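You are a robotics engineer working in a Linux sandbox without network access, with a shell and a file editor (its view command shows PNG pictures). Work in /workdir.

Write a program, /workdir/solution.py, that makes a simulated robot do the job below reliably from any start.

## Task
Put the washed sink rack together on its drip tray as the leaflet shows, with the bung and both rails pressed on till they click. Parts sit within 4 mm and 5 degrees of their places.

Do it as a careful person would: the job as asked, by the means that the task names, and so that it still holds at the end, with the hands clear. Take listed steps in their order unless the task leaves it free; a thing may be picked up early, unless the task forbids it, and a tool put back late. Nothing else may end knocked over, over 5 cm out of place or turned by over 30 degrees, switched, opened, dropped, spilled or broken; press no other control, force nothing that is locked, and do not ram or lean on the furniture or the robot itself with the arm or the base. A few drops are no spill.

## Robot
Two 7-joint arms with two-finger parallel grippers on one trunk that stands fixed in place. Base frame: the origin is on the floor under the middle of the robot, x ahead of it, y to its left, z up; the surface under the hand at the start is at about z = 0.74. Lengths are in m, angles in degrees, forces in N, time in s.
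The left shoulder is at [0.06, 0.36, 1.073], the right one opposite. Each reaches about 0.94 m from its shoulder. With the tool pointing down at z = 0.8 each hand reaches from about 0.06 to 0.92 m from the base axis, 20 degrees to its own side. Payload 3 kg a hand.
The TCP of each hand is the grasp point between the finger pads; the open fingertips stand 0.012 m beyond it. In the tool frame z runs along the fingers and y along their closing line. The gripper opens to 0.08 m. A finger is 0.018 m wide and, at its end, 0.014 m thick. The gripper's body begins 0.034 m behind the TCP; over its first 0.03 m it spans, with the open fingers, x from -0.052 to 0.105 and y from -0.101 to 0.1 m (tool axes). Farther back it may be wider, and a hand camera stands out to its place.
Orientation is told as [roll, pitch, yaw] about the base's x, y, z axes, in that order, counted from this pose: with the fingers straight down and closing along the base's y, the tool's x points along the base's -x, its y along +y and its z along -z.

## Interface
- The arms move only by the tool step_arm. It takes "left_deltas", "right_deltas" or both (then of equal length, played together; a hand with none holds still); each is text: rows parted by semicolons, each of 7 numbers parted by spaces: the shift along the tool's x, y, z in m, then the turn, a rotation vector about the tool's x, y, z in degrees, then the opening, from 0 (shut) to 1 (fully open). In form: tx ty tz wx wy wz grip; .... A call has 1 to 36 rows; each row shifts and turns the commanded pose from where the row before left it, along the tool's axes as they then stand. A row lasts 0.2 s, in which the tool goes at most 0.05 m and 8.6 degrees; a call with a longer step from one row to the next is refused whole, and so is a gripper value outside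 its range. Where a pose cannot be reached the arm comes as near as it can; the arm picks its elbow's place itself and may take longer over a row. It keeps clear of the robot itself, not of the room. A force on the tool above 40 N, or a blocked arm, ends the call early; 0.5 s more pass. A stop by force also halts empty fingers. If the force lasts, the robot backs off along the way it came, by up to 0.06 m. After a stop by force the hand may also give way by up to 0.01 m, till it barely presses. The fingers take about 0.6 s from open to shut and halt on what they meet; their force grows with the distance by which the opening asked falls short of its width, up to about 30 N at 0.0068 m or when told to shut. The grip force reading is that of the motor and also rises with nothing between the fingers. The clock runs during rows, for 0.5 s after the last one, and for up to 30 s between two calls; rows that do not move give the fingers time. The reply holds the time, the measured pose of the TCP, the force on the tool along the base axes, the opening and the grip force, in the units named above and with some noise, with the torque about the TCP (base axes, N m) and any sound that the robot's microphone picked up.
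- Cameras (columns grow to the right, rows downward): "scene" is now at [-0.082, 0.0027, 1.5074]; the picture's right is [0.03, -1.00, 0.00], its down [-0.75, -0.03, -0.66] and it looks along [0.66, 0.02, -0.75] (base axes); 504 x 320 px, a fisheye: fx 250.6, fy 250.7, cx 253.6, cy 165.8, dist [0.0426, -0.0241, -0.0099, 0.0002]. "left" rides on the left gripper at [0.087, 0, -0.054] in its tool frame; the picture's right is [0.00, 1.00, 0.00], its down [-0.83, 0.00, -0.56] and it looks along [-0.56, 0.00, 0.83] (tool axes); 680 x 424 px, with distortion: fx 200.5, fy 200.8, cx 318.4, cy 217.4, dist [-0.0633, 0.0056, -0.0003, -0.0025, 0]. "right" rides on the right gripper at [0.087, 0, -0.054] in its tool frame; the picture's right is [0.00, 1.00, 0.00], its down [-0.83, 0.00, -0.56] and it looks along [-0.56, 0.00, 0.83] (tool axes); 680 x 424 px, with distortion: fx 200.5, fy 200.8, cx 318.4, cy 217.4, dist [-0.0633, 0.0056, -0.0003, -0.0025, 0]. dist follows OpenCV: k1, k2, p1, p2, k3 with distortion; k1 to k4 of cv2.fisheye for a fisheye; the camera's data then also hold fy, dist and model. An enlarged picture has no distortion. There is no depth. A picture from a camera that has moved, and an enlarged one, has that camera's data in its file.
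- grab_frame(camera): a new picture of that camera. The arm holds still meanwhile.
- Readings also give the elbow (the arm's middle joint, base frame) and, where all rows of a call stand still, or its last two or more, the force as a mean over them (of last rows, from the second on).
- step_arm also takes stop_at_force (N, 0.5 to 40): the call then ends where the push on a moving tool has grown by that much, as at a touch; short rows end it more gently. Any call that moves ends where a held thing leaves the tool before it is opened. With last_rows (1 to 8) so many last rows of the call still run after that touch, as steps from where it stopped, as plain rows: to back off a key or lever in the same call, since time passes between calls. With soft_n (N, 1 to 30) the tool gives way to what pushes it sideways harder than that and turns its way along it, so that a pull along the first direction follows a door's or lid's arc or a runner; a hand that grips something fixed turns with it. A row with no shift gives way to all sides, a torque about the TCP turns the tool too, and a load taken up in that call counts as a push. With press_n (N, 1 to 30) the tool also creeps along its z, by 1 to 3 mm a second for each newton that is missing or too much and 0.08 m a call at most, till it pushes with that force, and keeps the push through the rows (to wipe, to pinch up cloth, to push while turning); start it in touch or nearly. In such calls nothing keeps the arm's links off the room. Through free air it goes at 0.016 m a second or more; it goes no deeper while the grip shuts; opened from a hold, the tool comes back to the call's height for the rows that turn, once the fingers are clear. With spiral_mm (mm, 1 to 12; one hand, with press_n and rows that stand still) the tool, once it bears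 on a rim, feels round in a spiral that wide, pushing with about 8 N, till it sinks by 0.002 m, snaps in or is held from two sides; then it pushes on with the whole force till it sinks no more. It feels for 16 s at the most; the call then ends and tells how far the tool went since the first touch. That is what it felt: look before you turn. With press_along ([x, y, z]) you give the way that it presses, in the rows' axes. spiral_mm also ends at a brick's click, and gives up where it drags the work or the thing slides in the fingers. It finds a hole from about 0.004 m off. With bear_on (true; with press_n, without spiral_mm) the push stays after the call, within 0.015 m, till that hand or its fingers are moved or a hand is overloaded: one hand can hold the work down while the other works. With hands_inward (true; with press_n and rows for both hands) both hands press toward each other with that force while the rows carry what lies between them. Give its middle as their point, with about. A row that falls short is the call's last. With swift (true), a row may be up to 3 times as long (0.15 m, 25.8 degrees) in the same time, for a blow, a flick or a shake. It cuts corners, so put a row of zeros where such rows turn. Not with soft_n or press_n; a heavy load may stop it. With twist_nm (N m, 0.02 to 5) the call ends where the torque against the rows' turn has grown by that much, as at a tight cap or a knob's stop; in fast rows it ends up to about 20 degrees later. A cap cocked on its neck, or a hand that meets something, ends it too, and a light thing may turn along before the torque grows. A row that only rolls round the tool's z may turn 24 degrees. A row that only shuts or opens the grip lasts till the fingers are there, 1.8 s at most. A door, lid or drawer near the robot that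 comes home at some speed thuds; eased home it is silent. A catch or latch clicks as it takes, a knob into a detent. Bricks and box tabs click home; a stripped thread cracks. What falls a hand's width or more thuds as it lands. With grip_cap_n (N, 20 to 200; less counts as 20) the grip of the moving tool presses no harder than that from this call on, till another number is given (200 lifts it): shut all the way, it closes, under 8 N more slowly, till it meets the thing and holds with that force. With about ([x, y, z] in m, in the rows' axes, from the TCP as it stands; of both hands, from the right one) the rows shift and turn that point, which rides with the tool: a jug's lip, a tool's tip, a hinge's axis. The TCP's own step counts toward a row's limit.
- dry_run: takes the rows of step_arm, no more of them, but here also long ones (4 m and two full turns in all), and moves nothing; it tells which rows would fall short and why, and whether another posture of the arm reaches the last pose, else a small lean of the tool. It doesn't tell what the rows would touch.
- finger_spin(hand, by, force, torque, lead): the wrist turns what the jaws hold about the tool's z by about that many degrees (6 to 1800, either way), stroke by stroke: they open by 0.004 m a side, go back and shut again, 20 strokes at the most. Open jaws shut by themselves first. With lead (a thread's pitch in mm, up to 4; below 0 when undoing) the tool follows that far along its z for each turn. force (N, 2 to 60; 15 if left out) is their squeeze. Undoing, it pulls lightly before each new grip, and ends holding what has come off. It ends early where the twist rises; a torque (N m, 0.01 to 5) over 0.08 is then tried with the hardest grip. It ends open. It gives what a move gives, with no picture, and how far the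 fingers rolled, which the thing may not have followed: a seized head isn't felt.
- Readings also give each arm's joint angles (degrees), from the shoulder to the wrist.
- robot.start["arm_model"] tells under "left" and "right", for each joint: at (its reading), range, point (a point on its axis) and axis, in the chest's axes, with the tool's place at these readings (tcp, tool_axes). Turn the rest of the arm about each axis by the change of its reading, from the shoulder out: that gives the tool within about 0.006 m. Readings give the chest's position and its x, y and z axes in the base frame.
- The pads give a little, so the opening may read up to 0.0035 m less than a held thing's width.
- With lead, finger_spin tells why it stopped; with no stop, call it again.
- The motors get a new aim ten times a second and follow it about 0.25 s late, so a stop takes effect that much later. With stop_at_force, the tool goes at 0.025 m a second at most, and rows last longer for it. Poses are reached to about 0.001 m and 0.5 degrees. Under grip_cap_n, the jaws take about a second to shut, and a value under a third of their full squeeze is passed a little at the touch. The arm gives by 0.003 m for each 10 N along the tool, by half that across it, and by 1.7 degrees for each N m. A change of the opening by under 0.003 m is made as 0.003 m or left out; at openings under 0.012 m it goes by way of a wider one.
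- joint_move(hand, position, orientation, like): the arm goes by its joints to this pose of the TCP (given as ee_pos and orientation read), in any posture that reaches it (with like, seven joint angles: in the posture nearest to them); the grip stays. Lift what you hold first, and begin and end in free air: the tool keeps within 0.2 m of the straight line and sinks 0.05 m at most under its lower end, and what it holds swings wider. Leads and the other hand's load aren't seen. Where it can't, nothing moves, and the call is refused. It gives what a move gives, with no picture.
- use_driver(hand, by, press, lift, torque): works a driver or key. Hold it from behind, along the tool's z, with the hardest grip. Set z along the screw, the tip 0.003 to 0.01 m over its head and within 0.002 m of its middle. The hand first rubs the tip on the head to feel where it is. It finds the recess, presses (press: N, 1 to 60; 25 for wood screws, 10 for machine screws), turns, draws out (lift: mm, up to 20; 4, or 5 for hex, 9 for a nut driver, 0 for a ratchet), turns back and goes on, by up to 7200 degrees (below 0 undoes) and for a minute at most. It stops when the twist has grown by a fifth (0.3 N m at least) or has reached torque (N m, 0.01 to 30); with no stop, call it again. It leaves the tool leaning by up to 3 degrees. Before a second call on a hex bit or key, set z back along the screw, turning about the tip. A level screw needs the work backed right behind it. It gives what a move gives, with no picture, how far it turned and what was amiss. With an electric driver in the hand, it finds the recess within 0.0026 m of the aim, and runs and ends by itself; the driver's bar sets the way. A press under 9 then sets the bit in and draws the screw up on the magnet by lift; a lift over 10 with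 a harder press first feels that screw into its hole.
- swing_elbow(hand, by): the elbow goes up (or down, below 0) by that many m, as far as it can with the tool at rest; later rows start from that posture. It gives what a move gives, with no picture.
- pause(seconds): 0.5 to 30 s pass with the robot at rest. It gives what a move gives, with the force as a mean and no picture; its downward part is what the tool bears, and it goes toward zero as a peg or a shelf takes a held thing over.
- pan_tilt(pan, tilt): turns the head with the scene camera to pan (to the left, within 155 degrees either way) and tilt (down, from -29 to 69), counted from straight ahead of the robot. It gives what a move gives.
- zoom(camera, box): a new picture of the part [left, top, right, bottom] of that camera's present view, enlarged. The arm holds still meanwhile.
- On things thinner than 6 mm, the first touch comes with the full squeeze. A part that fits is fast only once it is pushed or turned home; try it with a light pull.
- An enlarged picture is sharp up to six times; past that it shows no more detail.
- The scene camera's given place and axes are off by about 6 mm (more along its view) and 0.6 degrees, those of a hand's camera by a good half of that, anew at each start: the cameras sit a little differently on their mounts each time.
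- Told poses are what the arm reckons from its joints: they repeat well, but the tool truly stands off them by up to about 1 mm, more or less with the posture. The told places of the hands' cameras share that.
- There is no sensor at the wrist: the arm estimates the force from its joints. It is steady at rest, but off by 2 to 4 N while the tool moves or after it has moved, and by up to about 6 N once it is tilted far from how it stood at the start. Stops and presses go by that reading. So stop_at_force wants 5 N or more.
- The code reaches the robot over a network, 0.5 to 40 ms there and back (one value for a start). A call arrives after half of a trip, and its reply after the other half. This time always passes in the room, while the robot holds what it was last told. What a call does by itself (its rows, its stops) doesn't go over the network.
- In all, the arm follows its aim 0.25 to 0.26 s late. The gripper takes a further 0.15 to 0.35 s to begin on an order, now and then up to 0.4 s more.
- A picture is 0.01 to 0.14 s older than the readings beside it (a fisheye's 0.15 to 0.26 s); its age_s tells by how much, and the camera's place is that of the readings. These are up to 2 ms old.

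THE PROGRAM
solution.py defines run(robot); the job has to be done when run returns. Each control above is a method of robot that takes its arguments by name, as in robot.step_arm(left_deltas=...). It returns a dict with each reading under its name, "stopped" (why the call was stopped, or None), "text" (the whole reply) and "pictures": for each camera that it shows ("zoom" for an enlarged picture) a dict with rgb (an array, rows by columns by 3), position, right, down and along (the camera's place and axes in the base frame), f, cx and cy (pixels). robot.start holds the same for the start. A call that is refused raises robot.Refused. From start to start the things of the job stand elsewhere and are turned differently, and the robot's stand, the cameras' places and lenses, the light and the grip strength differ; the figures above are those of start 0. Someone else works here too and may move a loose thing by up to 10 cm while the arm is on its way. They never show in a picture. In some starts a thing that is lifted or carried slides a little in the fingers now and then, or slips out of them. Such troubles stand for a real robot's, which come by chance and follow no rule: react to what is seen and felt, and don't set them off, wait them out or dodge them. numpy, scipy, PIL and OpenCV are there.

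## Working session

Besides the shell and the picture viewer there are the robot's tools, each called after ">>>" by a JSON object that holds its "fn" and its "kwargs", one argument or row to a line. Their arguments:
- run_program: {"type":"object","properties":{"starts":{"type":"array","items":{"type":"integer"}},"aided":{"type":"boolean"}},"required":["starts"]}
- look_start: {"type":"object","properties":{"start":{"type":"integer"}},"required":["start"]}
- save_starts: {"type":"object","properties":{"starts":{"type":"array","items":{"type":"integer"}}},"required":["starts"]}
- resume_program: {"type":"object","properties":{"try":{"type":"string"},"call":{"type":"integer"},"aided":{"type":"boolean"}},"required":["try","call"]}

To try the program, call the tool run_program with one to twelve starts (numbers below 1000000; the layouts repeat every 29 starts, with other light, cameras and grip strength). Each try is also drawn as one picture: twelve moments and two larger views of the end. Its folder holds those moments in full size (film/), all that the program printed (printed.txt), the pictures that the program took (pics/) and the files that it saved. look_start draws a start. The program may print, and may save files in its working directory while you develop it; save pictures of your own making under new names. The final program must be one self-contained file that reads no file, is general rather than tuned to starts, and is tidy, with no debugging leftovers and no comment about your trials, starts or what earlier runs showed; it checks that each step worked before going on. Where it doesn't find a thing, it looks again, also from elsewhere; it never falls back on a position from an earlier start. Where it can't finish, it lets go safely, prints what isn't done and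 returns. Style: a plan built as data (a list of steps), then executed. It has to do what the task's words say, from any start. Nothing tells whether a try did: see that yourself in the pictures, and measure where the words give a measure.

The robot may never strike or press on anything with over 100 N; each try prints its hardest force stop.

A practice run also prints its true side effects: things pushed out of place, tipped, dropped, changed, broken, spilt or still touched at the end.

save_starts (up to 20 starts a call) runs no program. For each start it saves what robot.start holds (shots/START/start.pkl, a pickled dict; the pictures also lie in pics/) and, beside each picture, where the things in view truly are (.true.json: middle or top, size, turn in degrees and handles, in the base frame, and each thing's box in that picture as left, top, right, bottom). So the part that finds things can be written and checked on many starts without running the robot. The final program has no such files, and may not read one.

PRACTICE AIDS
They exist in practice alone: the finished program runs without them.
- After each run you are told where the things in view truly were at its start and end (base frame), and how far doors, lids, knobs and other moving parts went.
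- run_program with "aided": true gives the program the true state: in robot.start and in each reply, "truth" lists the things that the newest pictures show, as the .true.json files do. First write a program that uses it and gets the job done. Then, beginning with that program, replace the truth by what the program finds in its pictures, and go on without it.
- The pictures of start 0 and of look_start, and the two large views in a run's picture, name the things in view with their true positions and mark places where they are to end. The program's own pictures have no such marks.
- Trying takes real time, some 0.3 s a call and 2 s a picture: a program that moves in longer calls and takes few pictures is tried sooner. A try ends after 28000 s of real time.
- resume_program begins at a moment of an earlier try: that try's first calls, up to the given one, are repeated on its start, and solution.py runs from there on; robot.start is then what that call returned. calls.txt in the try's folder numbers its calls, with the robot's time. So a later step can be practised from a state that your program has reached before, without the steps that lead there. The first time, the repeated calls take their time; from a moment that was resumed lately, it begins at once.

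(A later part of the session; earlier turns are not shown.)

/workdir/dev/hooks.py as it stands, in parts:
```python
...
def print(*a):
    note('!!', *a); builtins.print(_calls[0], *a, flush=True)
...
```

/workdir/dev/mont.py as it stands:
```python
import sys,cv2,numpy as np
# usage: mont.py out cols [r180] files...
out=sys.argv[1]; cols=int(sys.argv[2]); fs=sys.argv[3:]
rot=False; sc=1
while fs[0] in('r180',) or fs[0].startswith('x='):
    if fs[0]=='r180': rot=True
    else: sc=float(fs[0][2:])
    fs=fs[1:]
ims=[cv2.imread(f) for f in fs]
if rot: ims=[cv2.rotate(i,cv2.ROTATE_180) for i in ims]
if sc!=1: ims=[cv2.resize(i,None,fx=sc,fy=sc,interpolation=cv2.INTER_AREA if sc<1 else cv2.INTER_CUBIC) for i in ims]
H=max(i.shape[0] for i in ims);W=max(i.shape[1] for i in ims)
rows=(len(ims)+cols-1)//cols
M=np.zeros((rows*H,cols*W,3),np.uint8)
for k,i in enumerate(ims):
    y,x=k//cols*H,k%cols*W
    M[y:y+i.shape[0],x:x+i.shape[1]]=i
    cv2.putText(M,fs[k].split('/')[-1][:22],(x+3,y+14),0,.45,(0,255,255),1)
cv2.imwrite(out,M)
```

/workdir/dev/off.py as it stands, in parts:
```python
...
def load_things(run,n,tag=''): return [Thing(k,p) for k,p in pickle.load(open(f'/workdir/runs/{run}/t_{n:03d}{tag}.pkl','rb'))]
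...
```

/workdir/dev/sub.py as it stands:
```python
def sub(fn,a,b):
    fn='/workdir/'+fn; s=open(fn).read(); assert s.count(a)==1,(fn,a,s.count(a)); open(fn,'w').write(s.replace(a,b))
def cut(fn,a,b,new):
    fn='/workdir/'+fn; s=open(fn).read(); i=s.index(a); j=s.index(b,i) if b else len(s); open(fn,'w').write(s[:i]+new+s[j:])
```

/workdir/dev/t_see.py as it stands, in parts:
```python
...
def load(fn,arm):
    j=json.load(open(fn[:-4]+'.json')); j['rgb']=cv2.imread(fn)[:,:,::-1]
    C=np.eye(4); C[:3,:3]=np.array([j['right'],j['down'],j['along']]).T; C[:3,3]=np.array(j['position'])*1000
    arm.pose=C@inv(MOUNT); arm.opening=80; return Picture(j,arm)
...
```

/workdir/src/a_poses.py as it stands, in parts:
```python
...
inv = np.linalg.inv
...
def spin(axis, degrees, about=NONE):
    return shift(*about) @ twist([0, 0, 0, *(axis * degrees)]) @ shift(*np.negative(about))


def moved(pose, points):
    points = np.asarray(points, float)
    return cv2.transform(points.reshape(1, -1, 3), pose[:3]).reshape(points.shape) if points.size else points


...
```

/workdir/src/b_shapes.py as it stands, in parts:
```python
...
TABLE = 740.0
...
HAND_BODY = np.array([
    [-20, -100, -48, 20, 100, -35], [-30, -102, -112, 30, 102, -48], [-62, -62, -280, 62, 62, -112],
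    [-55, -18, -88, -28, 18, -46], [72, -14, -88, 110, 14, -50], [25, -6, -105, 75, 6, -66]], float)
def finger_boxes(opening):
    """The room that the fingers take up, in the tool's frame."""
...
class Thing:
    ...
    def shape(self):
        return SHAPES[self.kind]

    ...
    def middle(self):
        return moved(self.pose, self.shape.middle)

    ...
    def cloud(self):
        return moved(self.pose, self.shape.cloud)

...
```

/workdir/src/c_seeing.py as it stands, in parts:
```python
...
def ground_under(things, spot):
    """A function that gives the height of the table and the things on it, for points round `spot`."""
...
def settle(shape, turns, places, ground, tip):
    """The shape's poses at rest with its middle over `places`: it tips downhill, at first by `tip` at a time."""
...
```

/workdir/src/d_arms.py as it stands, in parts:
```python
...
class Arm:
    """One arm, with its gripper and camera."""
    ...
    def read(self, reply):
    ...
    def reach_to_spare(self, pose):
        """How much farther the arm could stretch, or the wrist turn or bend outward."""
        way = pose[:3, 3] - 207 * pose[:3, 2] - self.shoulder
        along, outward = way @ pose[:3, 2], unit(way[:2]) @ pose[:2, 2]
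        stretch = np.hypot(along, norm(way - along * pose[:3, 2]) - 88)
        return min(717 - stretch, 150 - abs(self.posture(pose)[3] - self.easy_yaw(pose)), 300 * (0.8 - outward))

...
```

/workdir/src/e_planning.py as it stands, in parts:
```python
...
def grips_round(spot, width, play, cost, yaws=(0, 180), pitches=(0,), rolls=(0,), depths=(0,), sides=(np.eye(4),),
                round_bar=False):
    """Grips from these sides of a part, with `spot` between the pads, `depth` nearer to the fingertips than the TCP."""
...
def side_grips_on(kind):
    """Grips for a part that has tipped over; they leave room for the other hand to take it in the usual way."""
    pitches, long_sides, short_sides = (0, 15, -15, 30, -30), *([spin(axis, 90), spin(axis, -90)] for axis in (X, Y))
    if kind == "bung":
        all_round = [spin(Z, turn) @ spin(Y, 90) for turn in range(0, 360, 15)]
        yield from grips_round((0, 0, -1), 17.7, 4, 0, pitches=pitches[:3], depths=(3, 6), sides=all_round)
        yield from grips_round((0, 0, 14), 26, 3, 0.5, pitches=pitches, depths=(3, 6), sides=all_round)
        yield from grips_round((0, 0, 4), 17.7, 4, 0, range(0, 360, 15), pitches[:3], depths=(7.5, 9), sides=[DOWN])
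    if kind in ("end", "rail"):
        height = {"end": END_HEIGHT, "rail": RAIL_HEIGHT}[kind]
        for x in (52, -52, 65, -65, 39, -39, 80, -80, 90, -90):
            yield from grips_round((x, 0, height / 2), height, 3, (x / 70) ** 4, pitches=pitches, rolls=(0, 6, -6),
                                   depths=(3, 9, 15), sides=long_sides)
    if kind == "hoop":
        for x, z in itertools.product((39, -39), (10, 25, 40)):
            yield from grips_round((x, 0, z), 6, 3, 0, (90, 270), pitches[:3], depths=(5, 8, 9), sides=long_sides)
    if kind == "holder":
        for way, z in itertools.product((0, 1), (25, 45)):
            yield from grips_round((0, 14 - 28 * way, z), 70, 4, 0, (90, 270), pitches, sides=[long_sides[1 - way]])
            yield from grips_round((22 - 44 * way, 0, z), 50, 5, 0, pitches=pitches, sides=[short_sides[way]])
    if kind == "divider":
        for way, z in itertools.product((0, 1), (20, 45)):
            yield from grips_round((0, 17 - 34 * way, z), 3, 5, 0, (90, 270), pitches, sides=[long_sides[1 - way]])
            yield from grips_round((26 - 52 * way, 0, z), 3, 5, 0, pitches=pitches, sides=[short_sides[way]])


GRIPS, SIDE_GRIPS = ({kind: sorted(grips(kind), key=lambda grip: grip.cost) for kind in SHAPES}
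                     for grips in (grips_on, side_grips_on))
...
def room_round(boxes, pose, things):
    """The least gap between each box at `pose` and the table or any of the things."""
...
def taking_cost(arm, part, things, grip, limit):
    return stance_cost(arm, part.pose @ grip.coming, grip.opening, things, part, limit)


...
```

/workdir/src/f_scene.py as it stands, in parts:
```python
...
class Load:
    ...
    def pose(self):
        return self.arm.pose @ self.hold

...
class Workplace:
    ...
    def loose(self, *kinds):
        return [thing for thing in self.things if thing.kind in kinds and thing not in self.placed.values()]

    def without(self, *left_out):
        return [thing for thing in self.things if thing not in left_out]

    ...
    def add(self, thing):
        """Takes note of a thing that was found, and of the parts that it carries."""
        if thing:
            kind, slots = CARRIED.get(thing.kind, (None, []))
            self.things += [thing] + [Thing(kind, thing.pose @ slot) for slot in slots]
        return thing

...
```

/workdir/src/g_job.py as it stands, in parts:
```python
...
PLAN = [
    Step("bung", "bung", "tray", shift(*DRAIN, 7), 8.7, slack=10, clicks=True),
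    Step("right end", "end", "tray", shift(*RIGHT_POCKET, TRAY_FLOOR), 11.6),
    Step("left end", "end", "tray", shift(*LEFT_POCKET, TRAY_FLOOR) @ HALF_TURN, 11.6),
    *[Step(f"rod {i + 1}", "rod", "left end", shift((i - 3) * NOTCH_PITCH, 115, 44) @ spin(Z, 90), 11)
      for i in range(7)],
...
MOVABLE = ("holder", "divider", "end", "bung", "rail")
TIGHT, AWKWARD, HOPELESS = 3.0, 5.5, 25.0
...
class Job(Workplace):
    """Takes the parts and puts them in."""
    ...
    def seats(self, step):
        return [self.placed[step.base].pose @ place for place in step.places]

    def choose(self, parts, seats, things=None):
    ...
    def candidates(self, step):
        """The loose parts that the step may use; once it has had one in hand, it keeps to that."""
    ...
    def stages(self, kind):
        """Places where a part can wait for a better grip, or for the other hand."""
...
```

```bash
cd /workdir; ls runs/043_start62/o_4*.jpg runs/043_start62/state_15*; python3 dev/mont.py /tmp/m.png 2 runs/043_start62/o_416.jpg runs/043_start62/o_429.jpg runs/043_start62/o_435.jpg runs/043_start62/o_447.jpg; sed -n '/== divider/,$p' runs/043_start62/notes.txt | head -20; cat dev/hooks.py
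```

```text
runs/043_start62/o_402.jpg
runs/043_start62/o_402h.jpg
runs/043_start62/o_411.jpg
runs/043_start62/o_413.jpg
runs/043_start62/o_415.jpg
runs/043_start62/o_416.jpg
runs/043_start62/o_429.jpg
runs/043_start62/o_435.jpg
runs/043_start62/o_441.jpg
runs/043_start62/o_447.jpg
runs/043_start62/o_454.jpg
runs/043_start62/o_460.jpg
runs/043_start62/o_467.jpg
runs/043_start62/o_473.jpg
runs/043_start62/o_480.jpg
runs/043_start62/o_486.jpg
runs/043_start62/state_15_call411.pkl
411 == divider
411 take divider right 1.8 [-10.   0. 100.] [ 6.5  0.9 -7.9  0. ] [ 0.  0. -8.  0.]
413   sees tray 0.5 [ 0.   0.6 -0.1] 0.69 353 0.4
413   sees divider 1.0 [-0.3  0.5  0.1] 0.81 166 1.0
413   sees block 1.0 [-0.1 -0.1 -0.1] 0.82 151 0.97
415   sees tray 0.5 [ 0.5  0.4 -0.4] 0.65 248 0.23
415   sees divider 1.0 [-0.1 -0.3  0.2] 0.68 212 1.0
415   sees block 1.0 [ 0.   0.1 -0.1] 0.73 98 0.9
416 before take [0.2 0.2 0.1 0.  0.  0.4] 0.72 212
419 gripped 3.5 [ 0.7 -0.2  0.5  0.1 -0.3  0.3] [1.  0.6 0.9]
421    heard: thud
421 STOPPED stopped in row 21 (right hand): the held thing left the tool; the commanded pose is now the measured one
421 !! divider: the right arm was stopped: stopped in row 21 (right hand): the held thing left the tool; the commanded pose is now the measured one
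423 LOST divider [797.  -76.1 740. ]
429 rack [0.  1.  0.2] 0.09 [774.7  98.8] 0.65 2804
429   fallen divider [ 687.1 -124.   758.6] [-0.5 -0.8 -0. ] [112. 110. 101.  99.  87.  87.] 0.69
435   fallen divider [ 687.3 -123.9  759.1] [-0.5 -0.8  0. ] [111. 109. 101.  98.  96.  91.] 0.58
435 LOST divider [ 739.1 -130.8  759. ]
441 rack [-0.1 -0.2  0.3] 0.03 [774.6  98.6] 0.64 2699
441   fallen divider [ 687.1 -124.   758.5] [-0.5 -0.8 -0. ] [113. 111. 105. 102.  99.  94.] 0.66


# ======================= development hooks =======================
import pickle, base64, time, zlib, builtins, traceback
np.set_printoptions(precision=1, suppress=True, linewidth=200)
_calls = [0]; _shown = [0]
def note(*a):
    with open('notes.txt', 'a') as o: builtins.print(_calls[0], *[round(float(x), 2) if isinstance(x, (float, np.floating)) else x for x in a], file=o)
def print(*a):
    note('!!', *a); builtins.print(_calls[0], *a, flush=True)
def show(pic, things, tag=''):
    im = np.clip(pic.rgb, 0, 255).astype(np.uint8)[:, :, ::-1].copy()
    for t in things:
        P, _, _ = model_edges(t, pic, things)
        for u, v in pic.pixels(P): cv2.circle(im, (int(u * 8), int(v * 8)), 5, (0, 255, 0), -1, cv2.LINE_AA, 3)
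    cv2.imwrite('o_%03d%s.jpg' % (_calls[0], tag), cv2.rotate(im, cv2.ROTATE_180))
    pickle.dump([(t.kind, t.pose) for t in things], open('t_%03d%s.pkl' % (_calls[0], tag), 'wb'))
_look = Arm.look
def _spy_look(a, *x, **k):
    pic = _look(a, *x, **k)
    pickle.dump(dict(pose=a.pose, opening=a.opening, mount=a.mount, told_mount=a.told_mount, zoom=a.zoom, table_colour=a.table_colour, side=a.side), open('p_%03d.pkl' % _calls[0], 'wb'))
    return pic
Arm.look = _spy_look
class _Spy:
    def __init__(s, r): s._r = r; s.start = r.start; s.Refused = r.Refused
    def __getattr__(s, n):
        f = getattr(s._r, n)
        def g(**k):
            _calls[0] += 1
            r = f(**k)
            with open('replies.txt', 'a') as o: o.write('%d %s %s\n   %s\n' % (_calls[0], n, {a: (b if len(str(b)) < 60 else '%d rows' % len(str(b).split(';'))) for a, b in k.items()}, r['text'].replace('\n', ' ')))
            for h in re.findall('heard:.*', r['text']): note('  ', h)
            if r.get('stopped') and 'stop_at_force' not in k: note('STOPPED', r['stopped'][:200])
            return r
        return g
def _dump(job, i):
    st = dict(i=i, calls=_calls[0], things=[(t.kind, t.pose) for t in job.things], placed={n: job.things.index(t) for n, t in job.placed.items()},
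              active=job.active and job.active.side, arms={s: {k: v for k, v in vars(a).items() if k not in ('robot', 'lens')} for s, a in job.arms.items()},
              lens={s: {k: v for k, v in a.lens.items() if k != 'rgb'} for s, a in job.arms.items()},
              dropped=[job.things.index(t) for t in job.dropped if t in job.things], begun=job.things.index(job.begun) if job.begun in job.things else None)
    pickle.dump(st, open('state_%02d_call%d.pkl' % (i, _calls[0]), 'wb'))
def _load(robot, st):
    job = Job.__new__(Job); job.robot = robot; job.arms = {}; job.load = None
    for s, d in st['arms'].items():
        a = Arm.__new__(Arm); vars(a).update(d); a.robot = robot; a.easy_joints = d.get('easy_joints', [0, -10, 0, 130, 0, 60, 0]); a.joints = d.get('joints', a.easy_joints); a.lens = st['lens'][s]; job.arms[s] = a
    job.things = [Thing(k, p) for k, p in st['things']]; job.placed = {n: job.things[i] for n, i in st['placed'].items()}
    job.active = job.arms.get(st['active']); job.confirmed = []; job.dropped = {job.things[i] for i in st.get('dropped', [])}; job.begun = None if st.get('begun') is None else job.things[st['begun']]; _calls[0] = st['calls']
    return job
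def run(robot):
    robot = _Spy(robot); t0 = time.time()
    try:
        if STATE:
            st = pickle.loads(zlib.decompress(base64.b64decode(STATE))); job = _load(robot, st); first = st['i']
        else:
            job = Job(robot); job.survey(); first = 0
        for i in range(first, LAST):
            _dump(job, i); note('==', PLAN[i].name); job.do(PLAN[i])
        _dump(job, LAST)
        if LAST == len(PLAN): job.withdraw()
    except Exception:
        print(traceback.format_exc()[-700:])
    print('real', round(time.time() - t0), 'placed', len(job.placed) - 1)
```

View /tmp/m.png

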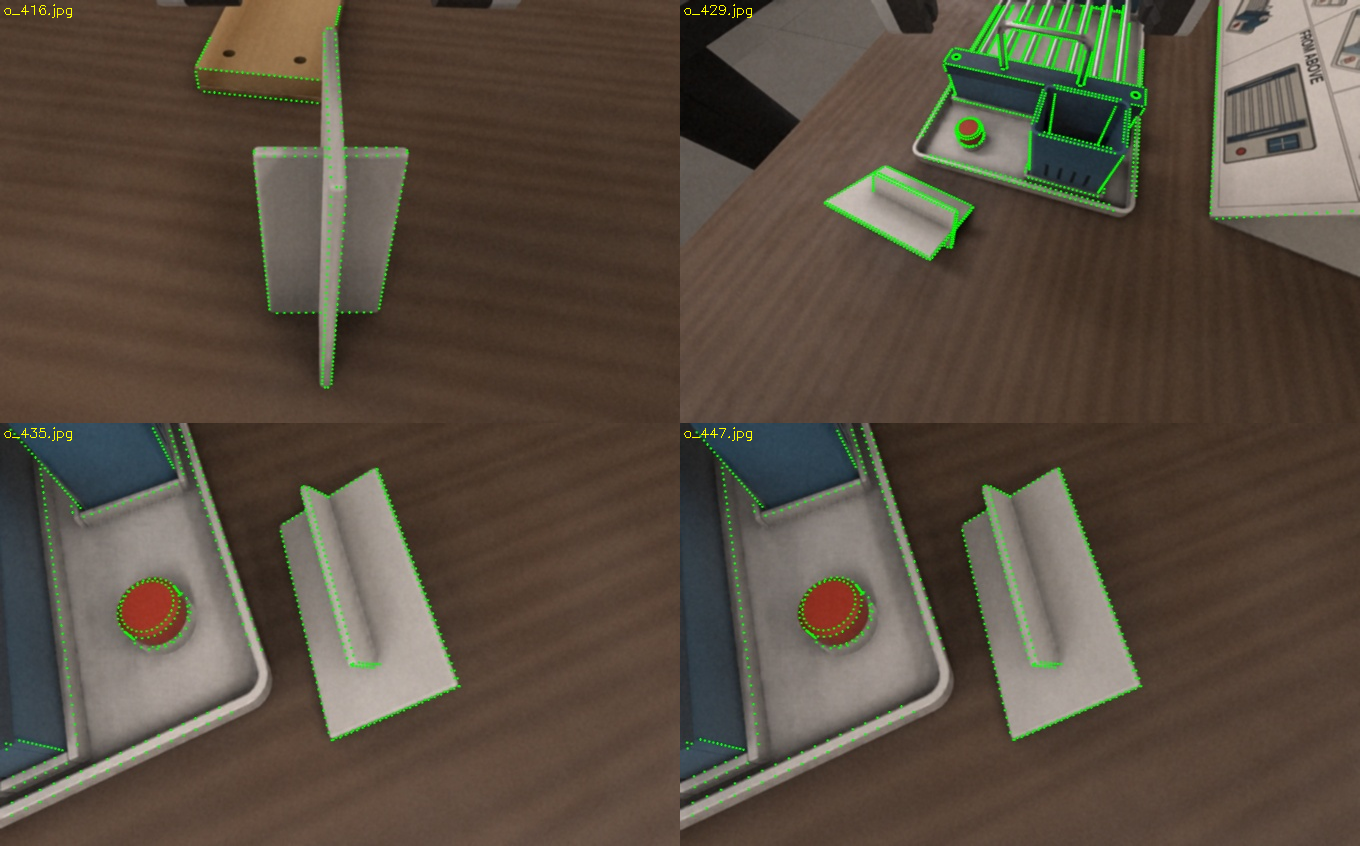

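```bash
cd /workdir; cat > dev/t_fallen62.py <<'EOF'
exec(open('/workdir/dev/off.py').read())
import pickle
def job_from(statefile, things=None):
    st=pickle.load(open(statefile,'rb'))
    job = Job.__new__(Job); job.arms = {}; job.load = None
    for s, d in st['arms'].items():
        a = Arm.__new__(Arm); vars(a).update(d); a.lens = st['lens'][s]; job.arms[s] = a
    job.things = [Thing(k, p) for k, p in st['things']]; job.placed = {n: job.things[i] for n, i in st['placed'].items()}
    job.active = job.arms.get(st['active']); job.confirmed = []; job.dropped=set(); job.begun=None
    return job
if __name__=='__main__':
    job=job_from('/workdir/runs/043_start62/state_15_call411.pkl')
    T=load_things('043_start62',447); d=[t for t in job.things if t.kind=='divider'][0]; d.pose=T[-1].pose
    print(d.pose)
    others=job.without(d); seats=job.seats(PLAN[-1])
    for arm in job.arms.values():
        print(arm.side)
        for g in SIDE_GRIPS['divider']:
            tool=d.pose@g.coming
            if tool[2,2]<0.05:
                print(g.coming[:3,3], tool[:3,2], round(g.cost,1), 'reach',round(arm.reach_to_spare(tool)), 'room', room_round(HAND_BODY, tool, [*others, d]).round(0), room_round(finger_boxes(g.opening), tool, others).min().round(1), round(taking_cost(arm,d,others,g,25),1))
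EOF
python3 dev/t_fallen62.py | awk 'NR<7 || NR%3==0' | head -70
```

```text
[[   0.11   -0.07   -0.99  739.02]
 [   0.83   -0.54    0.13 -130.67]
 [  -0.54   -0.84   -0.    758.92]
 [   0.      0.      0.      1.  ]]
right
[  0. -17.  20.] [-0.07 -0.54 -0.84] 0.0 reach 32 room [ -6. -15.  -0.  20.   8.  14.] 12.5 inf
[-26.   0.  20.] [ 0.11  0.83 -0.54] 0.0 reach 80 room [-32. -27.  20.  20.  20.  20.] 9.5 inf
[-26.   0.  45.] [ 0.11  0.83 -0.54] 0.0 reach 41 room [-32. -27.  20.  20.  20.  20.] 9.4 inf
[  0. -17.  20.] [-0.32 -0.49 -0.81] 1.0 reach -16 room [ -5. -14.  -6.  20.  20.  14.] 10.9 inf
[-26.   0.  20.] [ 0.36  0.77 -0.52] 1.0 reach 48 room [-35. -32.  20.  20.  20.  20.] 8.5 inf
[-26.   0.  20.] [ 0.36  0.77 -0.52] 1.0 reach 72 room [-35. -32.  20.  20.  20.  20.] 8.5 inf
[  0. -17.  45.] [-0.32 -0.49 -0.81] 1.0 reach 5 room [ -6. -15. -10.  13.  20.  20.] 10.9 inf
[-26.   0.  45.] [-0.15  0.84 -0.53] 1.0 reach 33 room [-35. -32.  20.  20.  20.  20.] 8.4 inf
[  0. -17.  20.] [ 0.44 -0.53 -0.72] 2.0 reach 34 room [ -6. -15.   9.  10.   9.  20.] 9.2 inf
[  0. -17.  20.] [ 0.44 -0.53 -0.72] 2.0 reach 86 room [ -6. -15.   9.  20.  15.  20.] 9.2 inf
[-26.   0.  20.] [-0.4   0.79 -0.47] 2.0 reach 35 room [-40. -38.  16.  20.  20.  20.] 7.9 inf
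[  0. -17.  45.] [-0.55 -0.4  -0.73] 2.0 reach -42 room [ -6. -12. -16.  20.  16.  18.] 9.9 inf
[-26.   0.  45.] [ 0.59  0.65 -0.47] 2.0 reach 34 room [-40. -38.  16.  12.  20.  20.] 7.8 inf
[-26.   0.  45.] [ 0.59  0.65 -0.47] 2.0 reach 34 room [-40. -38.  16.  20.  14.  20.] 7.8 inf
[  0. -17.  20.] [-0.07 -0.54 -0.84] 0.0 reach 21 room [ -6. -15.  -0.   4.  20.  20.] 12.5 inf
[  0. -17.  45.] [-0.07 -0.54 -0.84] 0.0 reach 44 room [ -6. -17.   4.  20.   6.  17.] 11.7 inf
[-26.   0.  45.] [ 0.11  0.83 -0.54] 0.0 reach -135 room [-32. -27.  20.  20.  20.  20.] 9.4 inf
[  0. -17.  20.] [-0.32 -0.49 -0.81] 1.0 reach -25 room [ -5. -14.  -6.   7.  20.  20.] 10.9 inf
[-26.   0.  20.] [-0.15  0.84 -0.53] 1.0 reach -200 room [-35. -31.  18.  20.  20.  20.] 8.5 inf
[  0. -17.  45.] [ 0.19 -0.55 -0.81] 1.0 reach 49 room [ -6. -18.   5.  20.   6.  20.] 9.0 inf
[  0. -17.  45.] [ 0.19 -0.55 -0.81] 1.0 reach 71 room [ -6. -18.   5.  20.  20.  20.] 9.0 inf
[-26.   0.  45.] [-0.15  0.84 -0.53] 1.0 reach -181 room [-35. -32.  20.  20.  20.  20.] 8.4 inf
[  0. -17.  20.] [-0.55 -0.4  -0.73] 2.0 reach -80 room [ -4. -22. -17.  20.  16.  17.] 10.0 inf
[-26.   0.  20.] [ 0.59  0.65 -0.47] 2.0 reach -57 room [-40. -38.  16.   7.  20.  20.] 7.9 inf
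[-26.   0.  20.] [ 0.59  0.65 -0.47] 2.0 reach -57 room [-40. -38.  16.  20.   4.  19.] 7.9 inf
[  0. -17.  45.] [-0.55 -0.4  -0.73] 2.0 reach -56 room [ -6. -12. -16.  18.  20.  20.] 9.9 inf
[-26.   0.  45.] [-0.4   0.79 -0.47] 2.0 reach -223 room [-40. -38.  17.  20.  15.  20.] 7.8 inf
```

```bash
cd /workdir; cat src/c_seeing.py | sed -n 330,470p; cat dev/x_droptest.py; ls dev
```

```text
    """For each pose, how near the shape's edges come to those in the pictures."""
    # A short shape can be turned further and still lie along an edge.
    some, skew = spread_out(shape.points, 90), 6 if shape.radius > 100 else 22
    rotate = poses[:, :3, :3].transpose(0, 2, 1)
    points, along = moved_by_each(poses, shape.points[some]), shape.tangents[some] @ rotate
    faces, gain = [shape.faces[some, i] @ rotate for i in (0, 1)], np.zeros(len(poses))
    for picture in pictures:
        shown = picture.inside(picture.pixels(points[:, :12])).any(1)
        if shown.any():
            sight = picture.camera[:3, 3] - points[shown]
            facing = np.maximum(*(dot(face[shown], sight) for face in faces)) >= 0
            outline = points[shown] - unit(np.cross(along[shown], sight)) * shape.radii[some, None]
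            pixels = picture.pixels(outline)
            blur = int(np.clip(2.2 * picture.focus / np.median(norm(sight[:, :12], axis=2)), 2, 8))
            nearness = picture.nearness(pixels, picture.pixels(outline + along[shown]) - pixels, blur, skew)
            gain[shown] += (facing * (nearness - UNDECIDED)).sum(1) / facing.sum(1).clip(1)
    return gain / len(pictures)


def distinct(shape, poses, count, apart):
    """The first few poses that differ from each other."""
    marks, left, chosen = moved_by_each(poses, shape.marks), np.ones(len(poses), bool), []
    while left.any() and len(chosen) < count:
        chosen.append(left.argmax())
        left &= norm(marks - marks[chosen[-1]], axis=2).max(1) > apart
    return poses[chosen]


def likely_poses(kind, pictures, area, stance, turns, count, known=()):
    """A few distinct poses that fit the kind's colour and edges best."""
    shape = SHAPES[kind]
    poses, colour = poses_by_colour(shape, pictures, area, stance, turns, known)
    if not len(poses):
        return []
    return list(distinct(shape, poses[np.argsort(-colour - edge_scores(shape, poses, pictures))], count, 12))


def ground_under(things, spot):
    """A function that gives the height of the table and the things on it, for points round `spot`."""
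    corner, heights = spot[:2] - 500, np.full((1000, 1000), TABLE, np.float32)
    boxes = [moved(thing.pose, box_corners(box))
             for thing in things if thing.kind != "leaflet" for box in thing.shape.boxes]
    for corners in sorted(boxes, key=lambda corners: corners[:, 2].max()):
        outline = np.round(corners[:, :2] - corner).astype(np.int32)
        cv2.fillConvexPoly(heights, cv2.convexHull(outline), corners[:, 2].max())
    return lambda points: cv2.remap(heights, (points[..., :2] - corner).astype(np.float32), None,
                                    cv2.INTER_NEAREST, borderMode=cv2.BORDER_REPLICATE)


def settle(shape, turns, places, ground, tip):
    """The shape's poses at rest with its middle over `places`: it tips downhill, at first by `tip` at a time."""
    some, poses = spread_out(shape.points, 80), np.tile(np.eye(4), (len(turns), 1, 1))
    for angle in [*np.geomspace(tip, 0.3, int(4 * np.log(4 * tip))), 0]:
        rotate = turns.transpose(0, 2, 1)
        points, along = (shape.points[some] - shape.middle) @ rotate, shape.tangents[some] @ rotate
        points -= unit(Z - along * along[..., 2:]) * np.abs(shape.radii[some, None])
        heights = ground(points + places[:, None]) - points[..., 2]
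        contacts = points[np.arange(len(points)), heights.argmax(1)]
        turns = Rotation.from_rotvec(angle * unit(np.cross(contacts, Z)), degrees=True).as_matrix() @ turns
    poses[:, :3, :3], poses[:, :3, 3] = turns, np.c_[places[:, :2], heights.max(1)] - turns @ shape.middle
    return poses


def fallen_poses(guess, pictures, scatters, known):
    """The likeliest of the guess and many resting poses round it, and their scores; good ones are varied on and on."""
    shape, spot = guess.shape, guess.middle
    random, ground, count = np.random.default_rng(), ground_under(known, spot), 2500
    tints = [picture.unexplained(shape.colour, known) for picture in pictures]
    for picture in pictures:
        picture.account_for(known)

    def scores(poses):
        probes = moved_by_each(poses, shape.probes)
        colours = [picture.lookup(tint, picture.pixels(probes), 0.45) for picture, tint in zip(pictures, tints)]
        return np.mean(colours, axis=(0, 2)) / 2 + edge_scores(shape, poses, pictures)

    def ranked(batches):
        return np.concatenate(batches)[np.argsort(-np.concatenate([scores(batch) for batch in batches]))]

    batches = [settle(shape, Rotation.random(count, random).as_matrix(),
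                      random.normal(spot, scatter, (count, 3)), ground, 20) for scatter in scatters]
    poses = ranked([guess.pose[None], *batches])
    for noise in (4, 2.5, 1.5, 0.7):
        best = distinct(shape, poses, 50, 2 * noise)
        poses = best[random.integers(len(best), size=count)]
        slides = random.normal(0, noise * shape.radius / 50, (count, 1)) * poses[:, :3, 0]
        places = random.normal(poses[:, :3] @ np.r_[shape.middle, 1] + slides, noise)
        turns = Rotation.from_rotvec(random.normal(0, noise / shape.radius, (count, 3))).as_matrix()
        poses = ranked([best, settle(shape, turns @ poses[:, :3, :3], places, ground, 3)])
    best = distinct(shape, poses, 6, 5)
    return best, scores(best)


def table_colour(pictures):
    grid = np.stack(np.meshgrid(np.arange(520, 900, 6), np.arange(-550, 700, 6), [TABLE]), -1).reshape(-1, 3)
    samples = []
    for picture in pictures:
        pixels = picture.pixels(grid)
        column, row = pixels[picture.inside(pixels)].astype(int).T
        samples.extend(picture.rgb[row, column])
    samples = np.array(samples)
    warmth = np.log((samples[:, 0] + 6) / (samples[:, 2] + 6))
    return np.median(samples[warmth > np.quantile(warmth, 0.6)], axis=0)


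def calibrate(arm, tray, pictures):
    """Corrects the camera's mount and focus and the tray's pose; gives how far the worst view was off before."""
    sightings, worst = [], 0.0
    for picture in pictures:
        found = fit([tray], [picture], np.array([3, 3, 3, 0.5, 0.5, 0.7]))
        if found.count > 150 and found.support > 0.35:
            pose = found.move @ tray.pose
            points, along, across = model_edges(Thing("tray", pose), picture, ())
            worst = max(worst, norm(moved(inv(found.move), points) - points, axis=1).mean())
            offsets, weights, pixel = edge_offers(picture, points, along, across, 1.2, rising=True)
            weights *= np.exp(-0.5 * (offsets / 0.5) ** 2)
            offset = offsets[np.arange(len(points)), weights.argmax(1)]
            sightings.append((picture.tool, moved(inv(pose), points), across @ pose[:3, :3],
                              moved(inv(picture.camera), points + offset[:, None] * across),
                              weights.max(1) / np.hypot(0.5, pixel)))
    if len(sightings) < 2:
        return np.inf

    def tray_pose(values):
        return tray.pose @ twist([*values[7:9], 0, 0, 0, values[9]])

    def misses(values):
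        result = [values[:7] / (3, 3, 3, 0.5, 0.5, 0.5, 0.005)]
        for tool, points, across, seen, weight in sightings:
            camera = inv(tray_pose(values)) @ tool @ arm.mount @ twist(values[:6])
            rays = moved(camera, seen * (1, 1, 1 + values[6]))
            result.append(dot(rays - points, across) * weight)
        return np.concatenate(result)

    values = least_squares(misses, np.zeros(10), loss="soft_l1", x_scale="jac").x
    arm.mount, arm.zoom = arm.mount @ twist(values[:6]), arm.zoom * (1 + values[6])
    tray.pose = tray_pose(values)
    return worst

# ---- drops on purpose, to try the recovery
import random
_armed, _job = [], []
_glide = Arm.glide
def _drop_glide(arm, poses):
    job = _job[0] if _job else None
    if _armed and job.load and job.load.part.kind == _armed[0][0] and norm((poses[-1] - arm.aim)[:2, 3]) > 40:
        k = max(2, int(_armed.pop()[1] * len(poses)))
        arm.follow(poses[:k])
        if job.load.part.kind in TILT:
            part = job.load.pose; up = shift(z=TILT[job.load.part.kind][1]); sgn = 1 if k % 2 else -1
            tilted = up @ part @ spin(X, sgn * TILT[job.load.part.kind][0], job.load.part.shape.middle) @ inv(job.load.hold)
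            _glide(arm, arm.line(arm.aim, up @ arm.aim) + arm.line(up @ arm.aim, tilted)); poses, k = [arm.aim], 0
        arm.grip = job.load.grip.width + 6
        arm.follow([arm.aim] * 4); arm.set_grip(0)
        raise Trouble('let fall on purpose')
    _glide(arm, poses)
Arm.glide = _drop_glide
_do = Job.do
def _drop_do(job, step):
    _job[:] = [job]; _armed.clear()
    if step.name in DROPS: _armed.append((step.kind, random.Random(int(job.things[0].pose[0, 3] * 7) + len(job.placed) + SALT).uniform(0.0, 0.9)))
    try: _do(job, step)
    except Trouble as t:
        raise
Job.do = _drop_do
_free = Job.free_hand
def _free_dump(job):
    _free(job); _dump(job, len([n for n in job.placed if n != 'tray']))
Job.free_hand = _free_dump
TILT = {}
base.py
build.py
cam.py
drops.py
fall.py
fit0.pkl
fit0.py
fit1.pkl
fit1.py
geo.py
hooks.py
joints.py
mont.py
off.py
ortho.py
raw.py
slides.py
stat.py
sub.py
summ.py
sumry.py
t_cal.py
t_cal2.py
t_det.py
t_div.py
t_div2.py
t_dropview.py
t_end.py
t_fall.py
t_fall2.py
t_fallen62.py
t_fallplan.py
t_hand.py
t_lines.py
t_mem.py
t_plan.py
t_rodfall.py
t_see.py
t_survey.py
t_top.py
t_v.py
x_dropdata.py
x_droptest.py
x_jam.py
x_slidetest.py
x_survey.py
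xbase.py
```

```bash
cd /workdir; cat dev/t_fallplan.py; cat dev/drops.py | head -30; grep -h "left the tool" runs/0{18,19,20,21,22,23,24,25,26,27,40,43}_*/notes.txt 2>/dev/null | grep '!!' | awk '{print $3,$4}' | sort | uniq -c; ls -d runs/0{18,19,20,21,22,23,24,25,26,27,40,43}_* | wc -l; grep -l "left the tool" runs/0{18,19,20,21,22,23,24,25,26,27,40,43}_*/notes.txt | tr '\n' ' '
```

```text
exec(open('/workdir/dev/off.py').read())
class R: start=pickle.load(open('/workdir/shots/0/start.pkl','rb'))
for fn in sorted(glob.glob('/tmp/fallen_*.pkl')):
    if sys.argv[1:] and not any(re.search(a,fn) for a in sys.argv[1:]): continue
    kind,pose,known=pickle.load(open(fn,'rb')); job=Job(R); part=Thing(kind,pose)
    job.things=[Thing(*k) for k in known]+[part]; tray=job.things[0]; job.placed={'tray':tray}
    job.dropped.add(part); i=int(fn[-6:-4]); step=PLAN[i]
    if step.kind!=kind: print(fn,'other kind'); continue
    virt={'tray':tray}
    for s in PLAN:
        virt[s.name]=Thing(s.kind,virt[s.base].pose@s.place)
        m=[t for t in job.things if t.kind==s.kind and t is not part and norm(t.middle-virt[s.name].middle)<6]
        if m: job.placed[s.name]=m[0]
    if step.base not in job.placed: job.placed[step.base]=virt[step.base]; job.things.append(virt[step.base])
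    t0=time.time(); c=job.choose([part],job.seats(step)); un=job.without(*[t for t in job.loose(*MOVABLE) if t is not part])
    c2=job.choose([part],job.seats(step),un); c3=job.choose([part],job.stages(kind),un) if job.stages(kind) else None
    loc=moved(inv(tray.pose),part.middle)
    print(kind,fn[12:-4],'at',loc.round(),'up',pose[2,:3].round(1),'cost %.1f unhindered %.1f stage %s'%(c.cost,c2.cost,c3 and round(c3.cost,1)),c.arm and c.arm.side,c.then and (c.grip.width,c.grip.holding[:3,3].round(),round(c.then.cost,1),round(meeting(c.arm,c.grip,c.then.arm,c.then.grip)[1])),'%.1fs'%(time.time()-t0),flush=True)
exec(open('/workdir/dev/off.py').read())
def load_drop(fn,key='pics'):
    d=pickle.load(open(fn,'rb')); run=fn.split('/')[-2]
    return Thing(*d['lost']),[Thing(*t) for t in d['known']],[load_pic(run,n) for n in d.get(key,d['pics'])],d['truth']
ALL=sorted(glob.glob('/workdir/runs/02[89]_*/drop_*.pkl'))
def crop(p,c,r=150,things=(),out=300):
    px=p.pixels(np.array(c)); s=p.focus/norm(p.camera[:3,3]-c)*r; k=out/2/s
    M=np.array([[k,0,out/2-k*px[0]],[0,k,out/2-k*px[1]]])
    a=cv2.warpAffine(np.clip(p.rgb[:,:,::-1],0,255).astype(np.uint8),M,(out,out),flags=cv2.INTER_AREA)
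    for t,others in things:
        P,_,_=model_edges(t,p,others)
        for u,v in p.pixels(P)*k+M[:,2]: cv2.circle(a,(int(u*8),int(v*8)),4,(0,255,0),-1,cv2.LINE_AA,3)
    return cv2.rotate(a,cv2.ROTATE_180)
      1 divider: the
      3 left end:
      1 right end:
      1 right rail:
      1 rod 1:
      1 rod 4:
      2 rod 7:
60
runs/020_start3/notes.txt runs/022_start3/notes.txt runs/022_start5/notes.txt runs/024_start13/notes.txt runs/027_start41/notes.txt runs/040_start58/notes.txt runs/040_start75/notes.txt runs/043_start62/notes.txt runs/043_start63/notes.txt runs/043_start75/notes.txt grep: runs/019_*/notes.txt: No such file or directory
```

```bash
cd /workdir; cat > dev/t_feas.py <<'EOF'
# usage: t_feas.py kind N [seed]
import sys
ARGS=sys.argv[1:]
src=open('/workdir/dev/t_fallen62.py').read().split("if __name__")[0]; exec(src)
kind,N=ARGS[0],int(ARGS[1]); rng=np.random.default_rng(int(ARGS[2]) if len(ARGS)>2 else 0)
idx=[i for i,s in enumerate(PLAN) if s.kind==kind]
files=[(i,f) for i in idx for f in sorted(glob.glob(f'/workdir/runs/04[03]_*/state_{i:02d}_*.pkl')+glob.glob(f'/workdir/runs/027_*/state_{i:02d}_*.pkl'))]
def sample():
    while True:
        i,f=files[rng.integers(len(files))]; job=job_from(f); step=PLAN[i]
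        parts=job.candidates(step); part=parts[rng.integers(len(parts))]; seat=job.seats(step)[0]
        others=job.without(part); u=rng.uniform(0,1)
        spot=part.middle*(1-u)+moved(seat,part.shape.middle)*u+rng.normal(0,35,3)
        ground=ground_under(others,spot)
        pose=settle(part.shape,Rotation.random(1,rng).as_matrix(),spot[None],ground,20)
        for _ in range(3): pose=settle(part.shape,pose[:,:3,:3],spot[None],ground,4)
        pose=pose[0]
        if kind=='rod': pose = pose @ spin(X, np.degrees(np.arctan2(-pose[2, 1], pose[2, 2])))
        if kind=='rail' and pose[2,2]<0: pose = pose @ spin(X, 180, part.shape.middle)
        part.pose=pose
        low=part.cloud[:,2].min()-TABLE
        if room_round(part.shape.boxes,pose,[t for t in others if t.kind!='leaflet']).min()<-1.5: continue
        return job,step,part,low,f
if __name__=='__main__':
  res=[]
  for n in range(N):
    job,step,part,low,f=sample(); job.dropped.add(part); t0=time.time()
    un=job.without(*[t for t in job.loose(*MOVABLE) if t is not part])
    c=job.choose([part],job.seats(step)).cost
    c2=job.choose([part],job.seats(step),un).cost if c>AWKWARD else c
    c3=job.choose([part],job.stages(kind),un).cost if c2>AWKWARD and job.stages(kind) else c2
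    best=min(c,c2,c3); loc=moved(inv(job.placed['tray'].pose),part.middle)
    res.append((low<2.5,best==HOPELESS))
    if best==HOPELESS:
        print(n,f.split('/')[-2],step.name,'at',part.middle.round(),'tray',loc.round(),'low %.0f'%low,'up',part.pose[2,:3].round(1),'%.1fs'%(time.time()-t0),flush=True)
        pickle.dump((f,job.things.index(part),part.pose,PLAN.index(step)),open(f'/tmp/hope_{kind}_{n}.pkl','wb'))
  res=np.array(res); print(kind,'on table',res[:,0].sum(),'hopeless',(res[:,0]&res[:,1]).sum(),'| on things',(~res[:,0]).sum(),'hopeless',(~res[:,0]&res[:,1]).sum())
EOF
export OMP_NUM_THREADS=1 OPENBLAS_NUM_THREADS=1
(timeout 500 python3 dev/t_feas.py divider 40 > /tmp/f_div.txt 2>&1; timeout 200 python3 dev/t_feas.py bung 40 > /tmp/f_bung.txt 2>&1) & (timeout 550 python3 dev/t_feas.py holder 40 > /tmp/f_hold.txt 2>&1); wait; cat /tmp/f_div.txt /tmp/f_bung.txt /tmp/f_hold.txt
```

```text
5 027_start46 divider at [ 831. -114.  761.] tray [  57. -213.   20.] low -0 up [ 0.2 -1.  -0. ] 0.2s
8 040_start60 divider at [691. -92. 769.] tray [ -88. -186.   28.] low -0 up [ 0.9  0.4 -0. ] 0.2s
9 043_start73 divider at [ 763. -318.  759.] tray [ -13. -413.   18.] low -0 up [ 0.6 -0.8  0. ] 0.2s
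12 027_start45 divider at [ 709. -342.  761.] tray [ -71. -441.   21.] low -0 up [-0.6  0.8  0. ] 0.1s
18 043_start75 divider at [ 753. -147.  759.] tray [ -24. -244.   18.] low -0 up [ 0.6 -0.8  0. ] 0.2s
22 027_start42 divider at [ 806. -166.  758.] tray [  30. -265.   18.] low -0 up [-0.6 -0.8  0. ] 0.2s
28 043_start63 divider at [ 813. -129.  763.] tray [  38. -228.   23.] low -1 up [ 0.3 -1.  -0.1] 0.2s
34 027_start46 divider at [ 792. -121.  761.] tray [  19. -220.   21.] low -0 up [-0.  1. -0.] 0.6s
35 040_start60 divider at [ 751. -133.  759.] tray [ -27. -226.   18.] low -0 up [ 0.6 -0.8 -0. ] 0.4s
divider on table 36 hopeless 9 | on things 4 hopeless 0
2 040_start70 bung at [681. -53. 757.] tray [ -92. -153.   17.] low 4 up [ 0.6 -0.8 -0. ] 7.0s
5 027_start46 bung at [724. -96. 753.] tray [ -51. -196.   13.] low 1 up [-0.1 -1.  -0. ] 7.3s
9 040_start60 holder at [758. -59. 789.] tray [ -21. -152.   49.] low 17 up [-0.   1.  -0.2] 0.4s
14 027_start44 holder at [844. -43. 796.] tray [  69. -141.   55.] low 4 up [-0.1  0.7  0.7] 2.3s
20 027_start42 holder at [841. -50. 788.] tray [  65. -150.   49.] low 6 up [-1.  -0.1  0.1] 0.4s
25 027_start42 holder at [781. -44. 796.] tray [   4. -144.   57.] low 3 up [-0.1 -0.7  0.7] 3.4s
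```

```bash
cd /workdir; export OMP_NUM_THREADS=1 OPENBLAS_NUM_THREADS=1; sed -i "s/    if best==HOPELESS:/    if 'v' in ARGS: print(n,round(c,1),round(c2,1),round(c3,1),'low %.0f'%low,part.pose[2,:3].round(1),'%.1fs'%(time.time()-t0),flush=True)\n    if best==HOPELESS:/" dev/t_feas.py; (timeout 100 python3 dev/t_feas.py bung 12 0 v > /tmp/f_bung.txt 2>&1) & (timeout 100 python3 dev/t_feas.py holder 12 0 v > /tmp/f_hold.txt 2>&1); wait; cat /tmp/f_bung.txt /tmp/f_hold.txt
```

```text
0 25.0 18.5 18.5 low 4 [-0.5  0.9 -0. ] 4.8s
1 3.9 3.9 3.9 low 54 [0.6 0.8 0. ] 3.9s
2 25.0 25.0 25.0 low 4 [ 0.6 -0.8 -0. ] 6.4s
2 040_start70 bung at [681. -53. 757.] tray [ -92. -153.   17.] low 4 up [ 0.6 -0.8 -0. ] 6.4s
3 5.9 4.8 4.8 low 0 [ 1.   0.1 -0. ] 10.3s
4 0.3 0.3 0.3 low 42 [-0.2  0.2  1. ] 0.7s
5 25.0 25.0 25.0 low 1 [-0.1 -1.  -0. ] 6.1s
5 027_start46 bung at [724. -96. 753.] tray [ -51. -196.   13.] low 1 up [-0.1 -1.  -0. ] 6.1s
6 0.2 0.2 0.2 low 17 [ 0. -0.  1.] 1.8s
7 5.8 4.3 4.3 low 0 [ 0.8 -0.6  0. ] 11.6s
8 0.7 0.7 0.7 low 1 [-0.1  0.2  1. ] 0.6s
9 25.0 6.5 8.1 low 0 [ 1.  -0.3  0. ] 16.0s
10 25.0 3.8 3.8 low 0 [ 0.3 -1.  -0. ] 10.0s
11 25.0 3.9 3.9 low 0 [-0.8  0.6  0. ] 2.3s
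bung on table 7 hopeless 1 | on things 5 hopeless 1
0 6.1 6.1 6.1 low -0 [0.3 1.  0. ] 7.8s
1 5.4 5.4 5.4 low 15 [-0.  1. -0.] 9.8s
2 4.8 4.8 4.8 low -0 [-1. -0. -0.] 32.2s
3 4.5 4.5 4.5 low 6 [ 0.2 -1.   0. ] 18.0s
```

```bash
cd /workdir; export OMP_NUM_THREADS=1 OPENBLAS_NUM_THREADS=1; (timeout 280 python3 dev/t_feas.py rod 60 > /tmp/f_rod.txt 2>&1; timeout 280 python3 dev/t_feas.py hoop 40 > /tmp/f_hoop.txt 2>&1) & (timeout 280 python3 dev/t_feas.py end 40 > /tmp/f_end.txt 2>&1; timeout 280 python3 dev/t_feas.py rail 40 > /tmp/f_rail.txt 2>&1); wait; cat /tmp/f_rod.txt /tmp/f_hoop.txt /tmp/f_end.txt /tmp/f_rail.txt
```

```text
rod on table 16 hopeless 0 | on things 44 hopeless 0
2 027_start41 left hoop at [ 910. -115.  743.] tray [ 133. -217.    2.] low 1 up [0. 1. 0.] 0.5s
7 027_start43 left hoop at [851.  12. 788.] tray [ 77. -79.  48.] low 15 up [ 0.5 -0.8  0.3] 2.3s
12 027_start46 left hoop at [ 920. -379.  743.] tray [ 146. -478.    3.] low 1 up [ 0. -1. -0.] 0.3s
15 043_start73 left hoop at [885. -73. 751.] tray [ 108. -168.   11.] low 0 up [ 0.2 -1.  -0. ] 0.8s
18 027_start43 left hoop at [862. -55. 756.] tray [  88. -147.   16.] low 0 up [ 0.3 -1.   0.1] 1.1s
19 043_start65 left hoop at [809. 285. 833.] tray [ 32. 185.  93.] low 61 up [-0.6  0.8 -0.2] 0.3s
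22 043_start73 left hoop at [858.  78. 793.] tray [ 82. -18.  53.] low 13 up [ 0.5 -0.7  0.5] 3.4s
23 043_start65 right hoop at [807.  -8. 793.] tray [  31. -109.   53.] low 23 up [ 0.6 -0.8  0.1] 3.6s
6 027_start46 left rail at [635. -74. 754.] tray [-137. -174.   13.] low -0 up [0.  0.7 0.8] 16.3s
7 043_start63 right rail at [606. 152. 754.] tray [-168.   52.   13.] low -0 up [-0.  -0.7  0.7] 9.8s
18 043_start65 right rail at [613. 211. 763.] tray [-162.  109.   22.] low -0 up [-0.1 -0.7  0.7] 10.9s
19 043_start63 left rail at [736. 242. 806.] tray [-38. 143.  66.] low 53 up [0. 1. 0.] 29.3s
```

```bash
cd /workdir; export OMP_NUM_THREADS=1 OPENBLAS_NUM_THREADS=1; python3 - <<'EOF'
exec(open('/workdir/dev/sub.py').read())
sub('src/e_planning.py','''            yield from grips_round((0, 17 - 34 * way, z), 3, 5, 0, (90, 270), pitches, sides=[long_sides[1 - way]])
''','''            yield from grips_round((0, 17 - 34 * way, z), 3, 6, 0, (90, 270), pitches, (0, 9, -9, 18, -18), (4,),
                                   [long_sides[1 - way]])
''')
EOF
cat > dev/t_hope.py <<'EOF'
import sys
ARGS=sys.argv[1:]
exec(open('/workdir/dev/t_fallen62.py').read().split("if __name__")[0])
def hope(fn):
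    f,k,pose,i=pickle.load(open(fn,'rb')); job=job_from(f); part=job.things[k]; part.pose=pose; job.dropped.add(part); return job,part,PLAN[i]
if __name__=='__main__':
  for fn in sorted(glob.glob(f'/tmp/hope_{ARGS[0]}_*.pkl')):
    job,part,step=hope(fn); t0=time.time(); un=job.without(*[t for t in job.loose(*MOVABLE) if t is not part])
    c=job.choose([part],job.seats(step),un)
    print(fn,round(c.cost,1),c.arm and (c.arm.side,round(c.grip.cost,1),(part.pose@c.grip.coming)[:3,2]),'%.1fs'%(time.time()-t0),flush=True)
EOF
python3 - <<'EOF'
exec(open('/workdir/dev/t_fallen62.py').read().split("if __name__")[0])
f='/workdir/runs/043_start62/state_15_call411.pkl'; job=job_from(f); d=[t for t in job.things if t.kind=='divider'][0]
pickle.dump((f,job.things.index(d),load_things('043_start62',447)[-1].pose,15),open('/tmp/hope_divider_62.pkl','wb'))
EOF
timeout 500 python3 dev/t_hope.py divider
```

```text
/tmp/hope_divider_12.pkl 5.4 ('right', 2.2, array([ 0.47, -0.18, -0.86])) 6.4s
/tmp/hope_divider_18.pkl 15.6 ('right', 4.5, array([-0.24,  0.11, -0.96])) 0.7s
/tmp/hope_divider_22.pkl 25.0 None 0.3s
/tmp/hope_divider_28.pkl 9.4 ('right', 4.5, array([-0.  ,  0.1 , -0.99])) 3.0s
/tmp/hope_divider_34.pkl 25.0 None 0.5s
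/tmp/hope_divider_35.pkl 14.0 ('right', 4.5, array([-0.19,  0.19, -0.96])) 0.8s
/tmp/hope_divider_5.pkl 12.0 ('right', 3.2, array([ 0.03,  0.44, -0.9 ])) 1.5s
/tmp/hope_divider_62.pkl 8.0 ('left', 4.5, array([-0.03, -0.26, -0.97])) 4.9s
/tmp/hope_divider_8.pkl 25.0 None 0.3s
/tmp/hope_divider_9.pkl 11.4 ('right', 2.2, array([-0.29,  0.29, -0.91])) 0.9s
```

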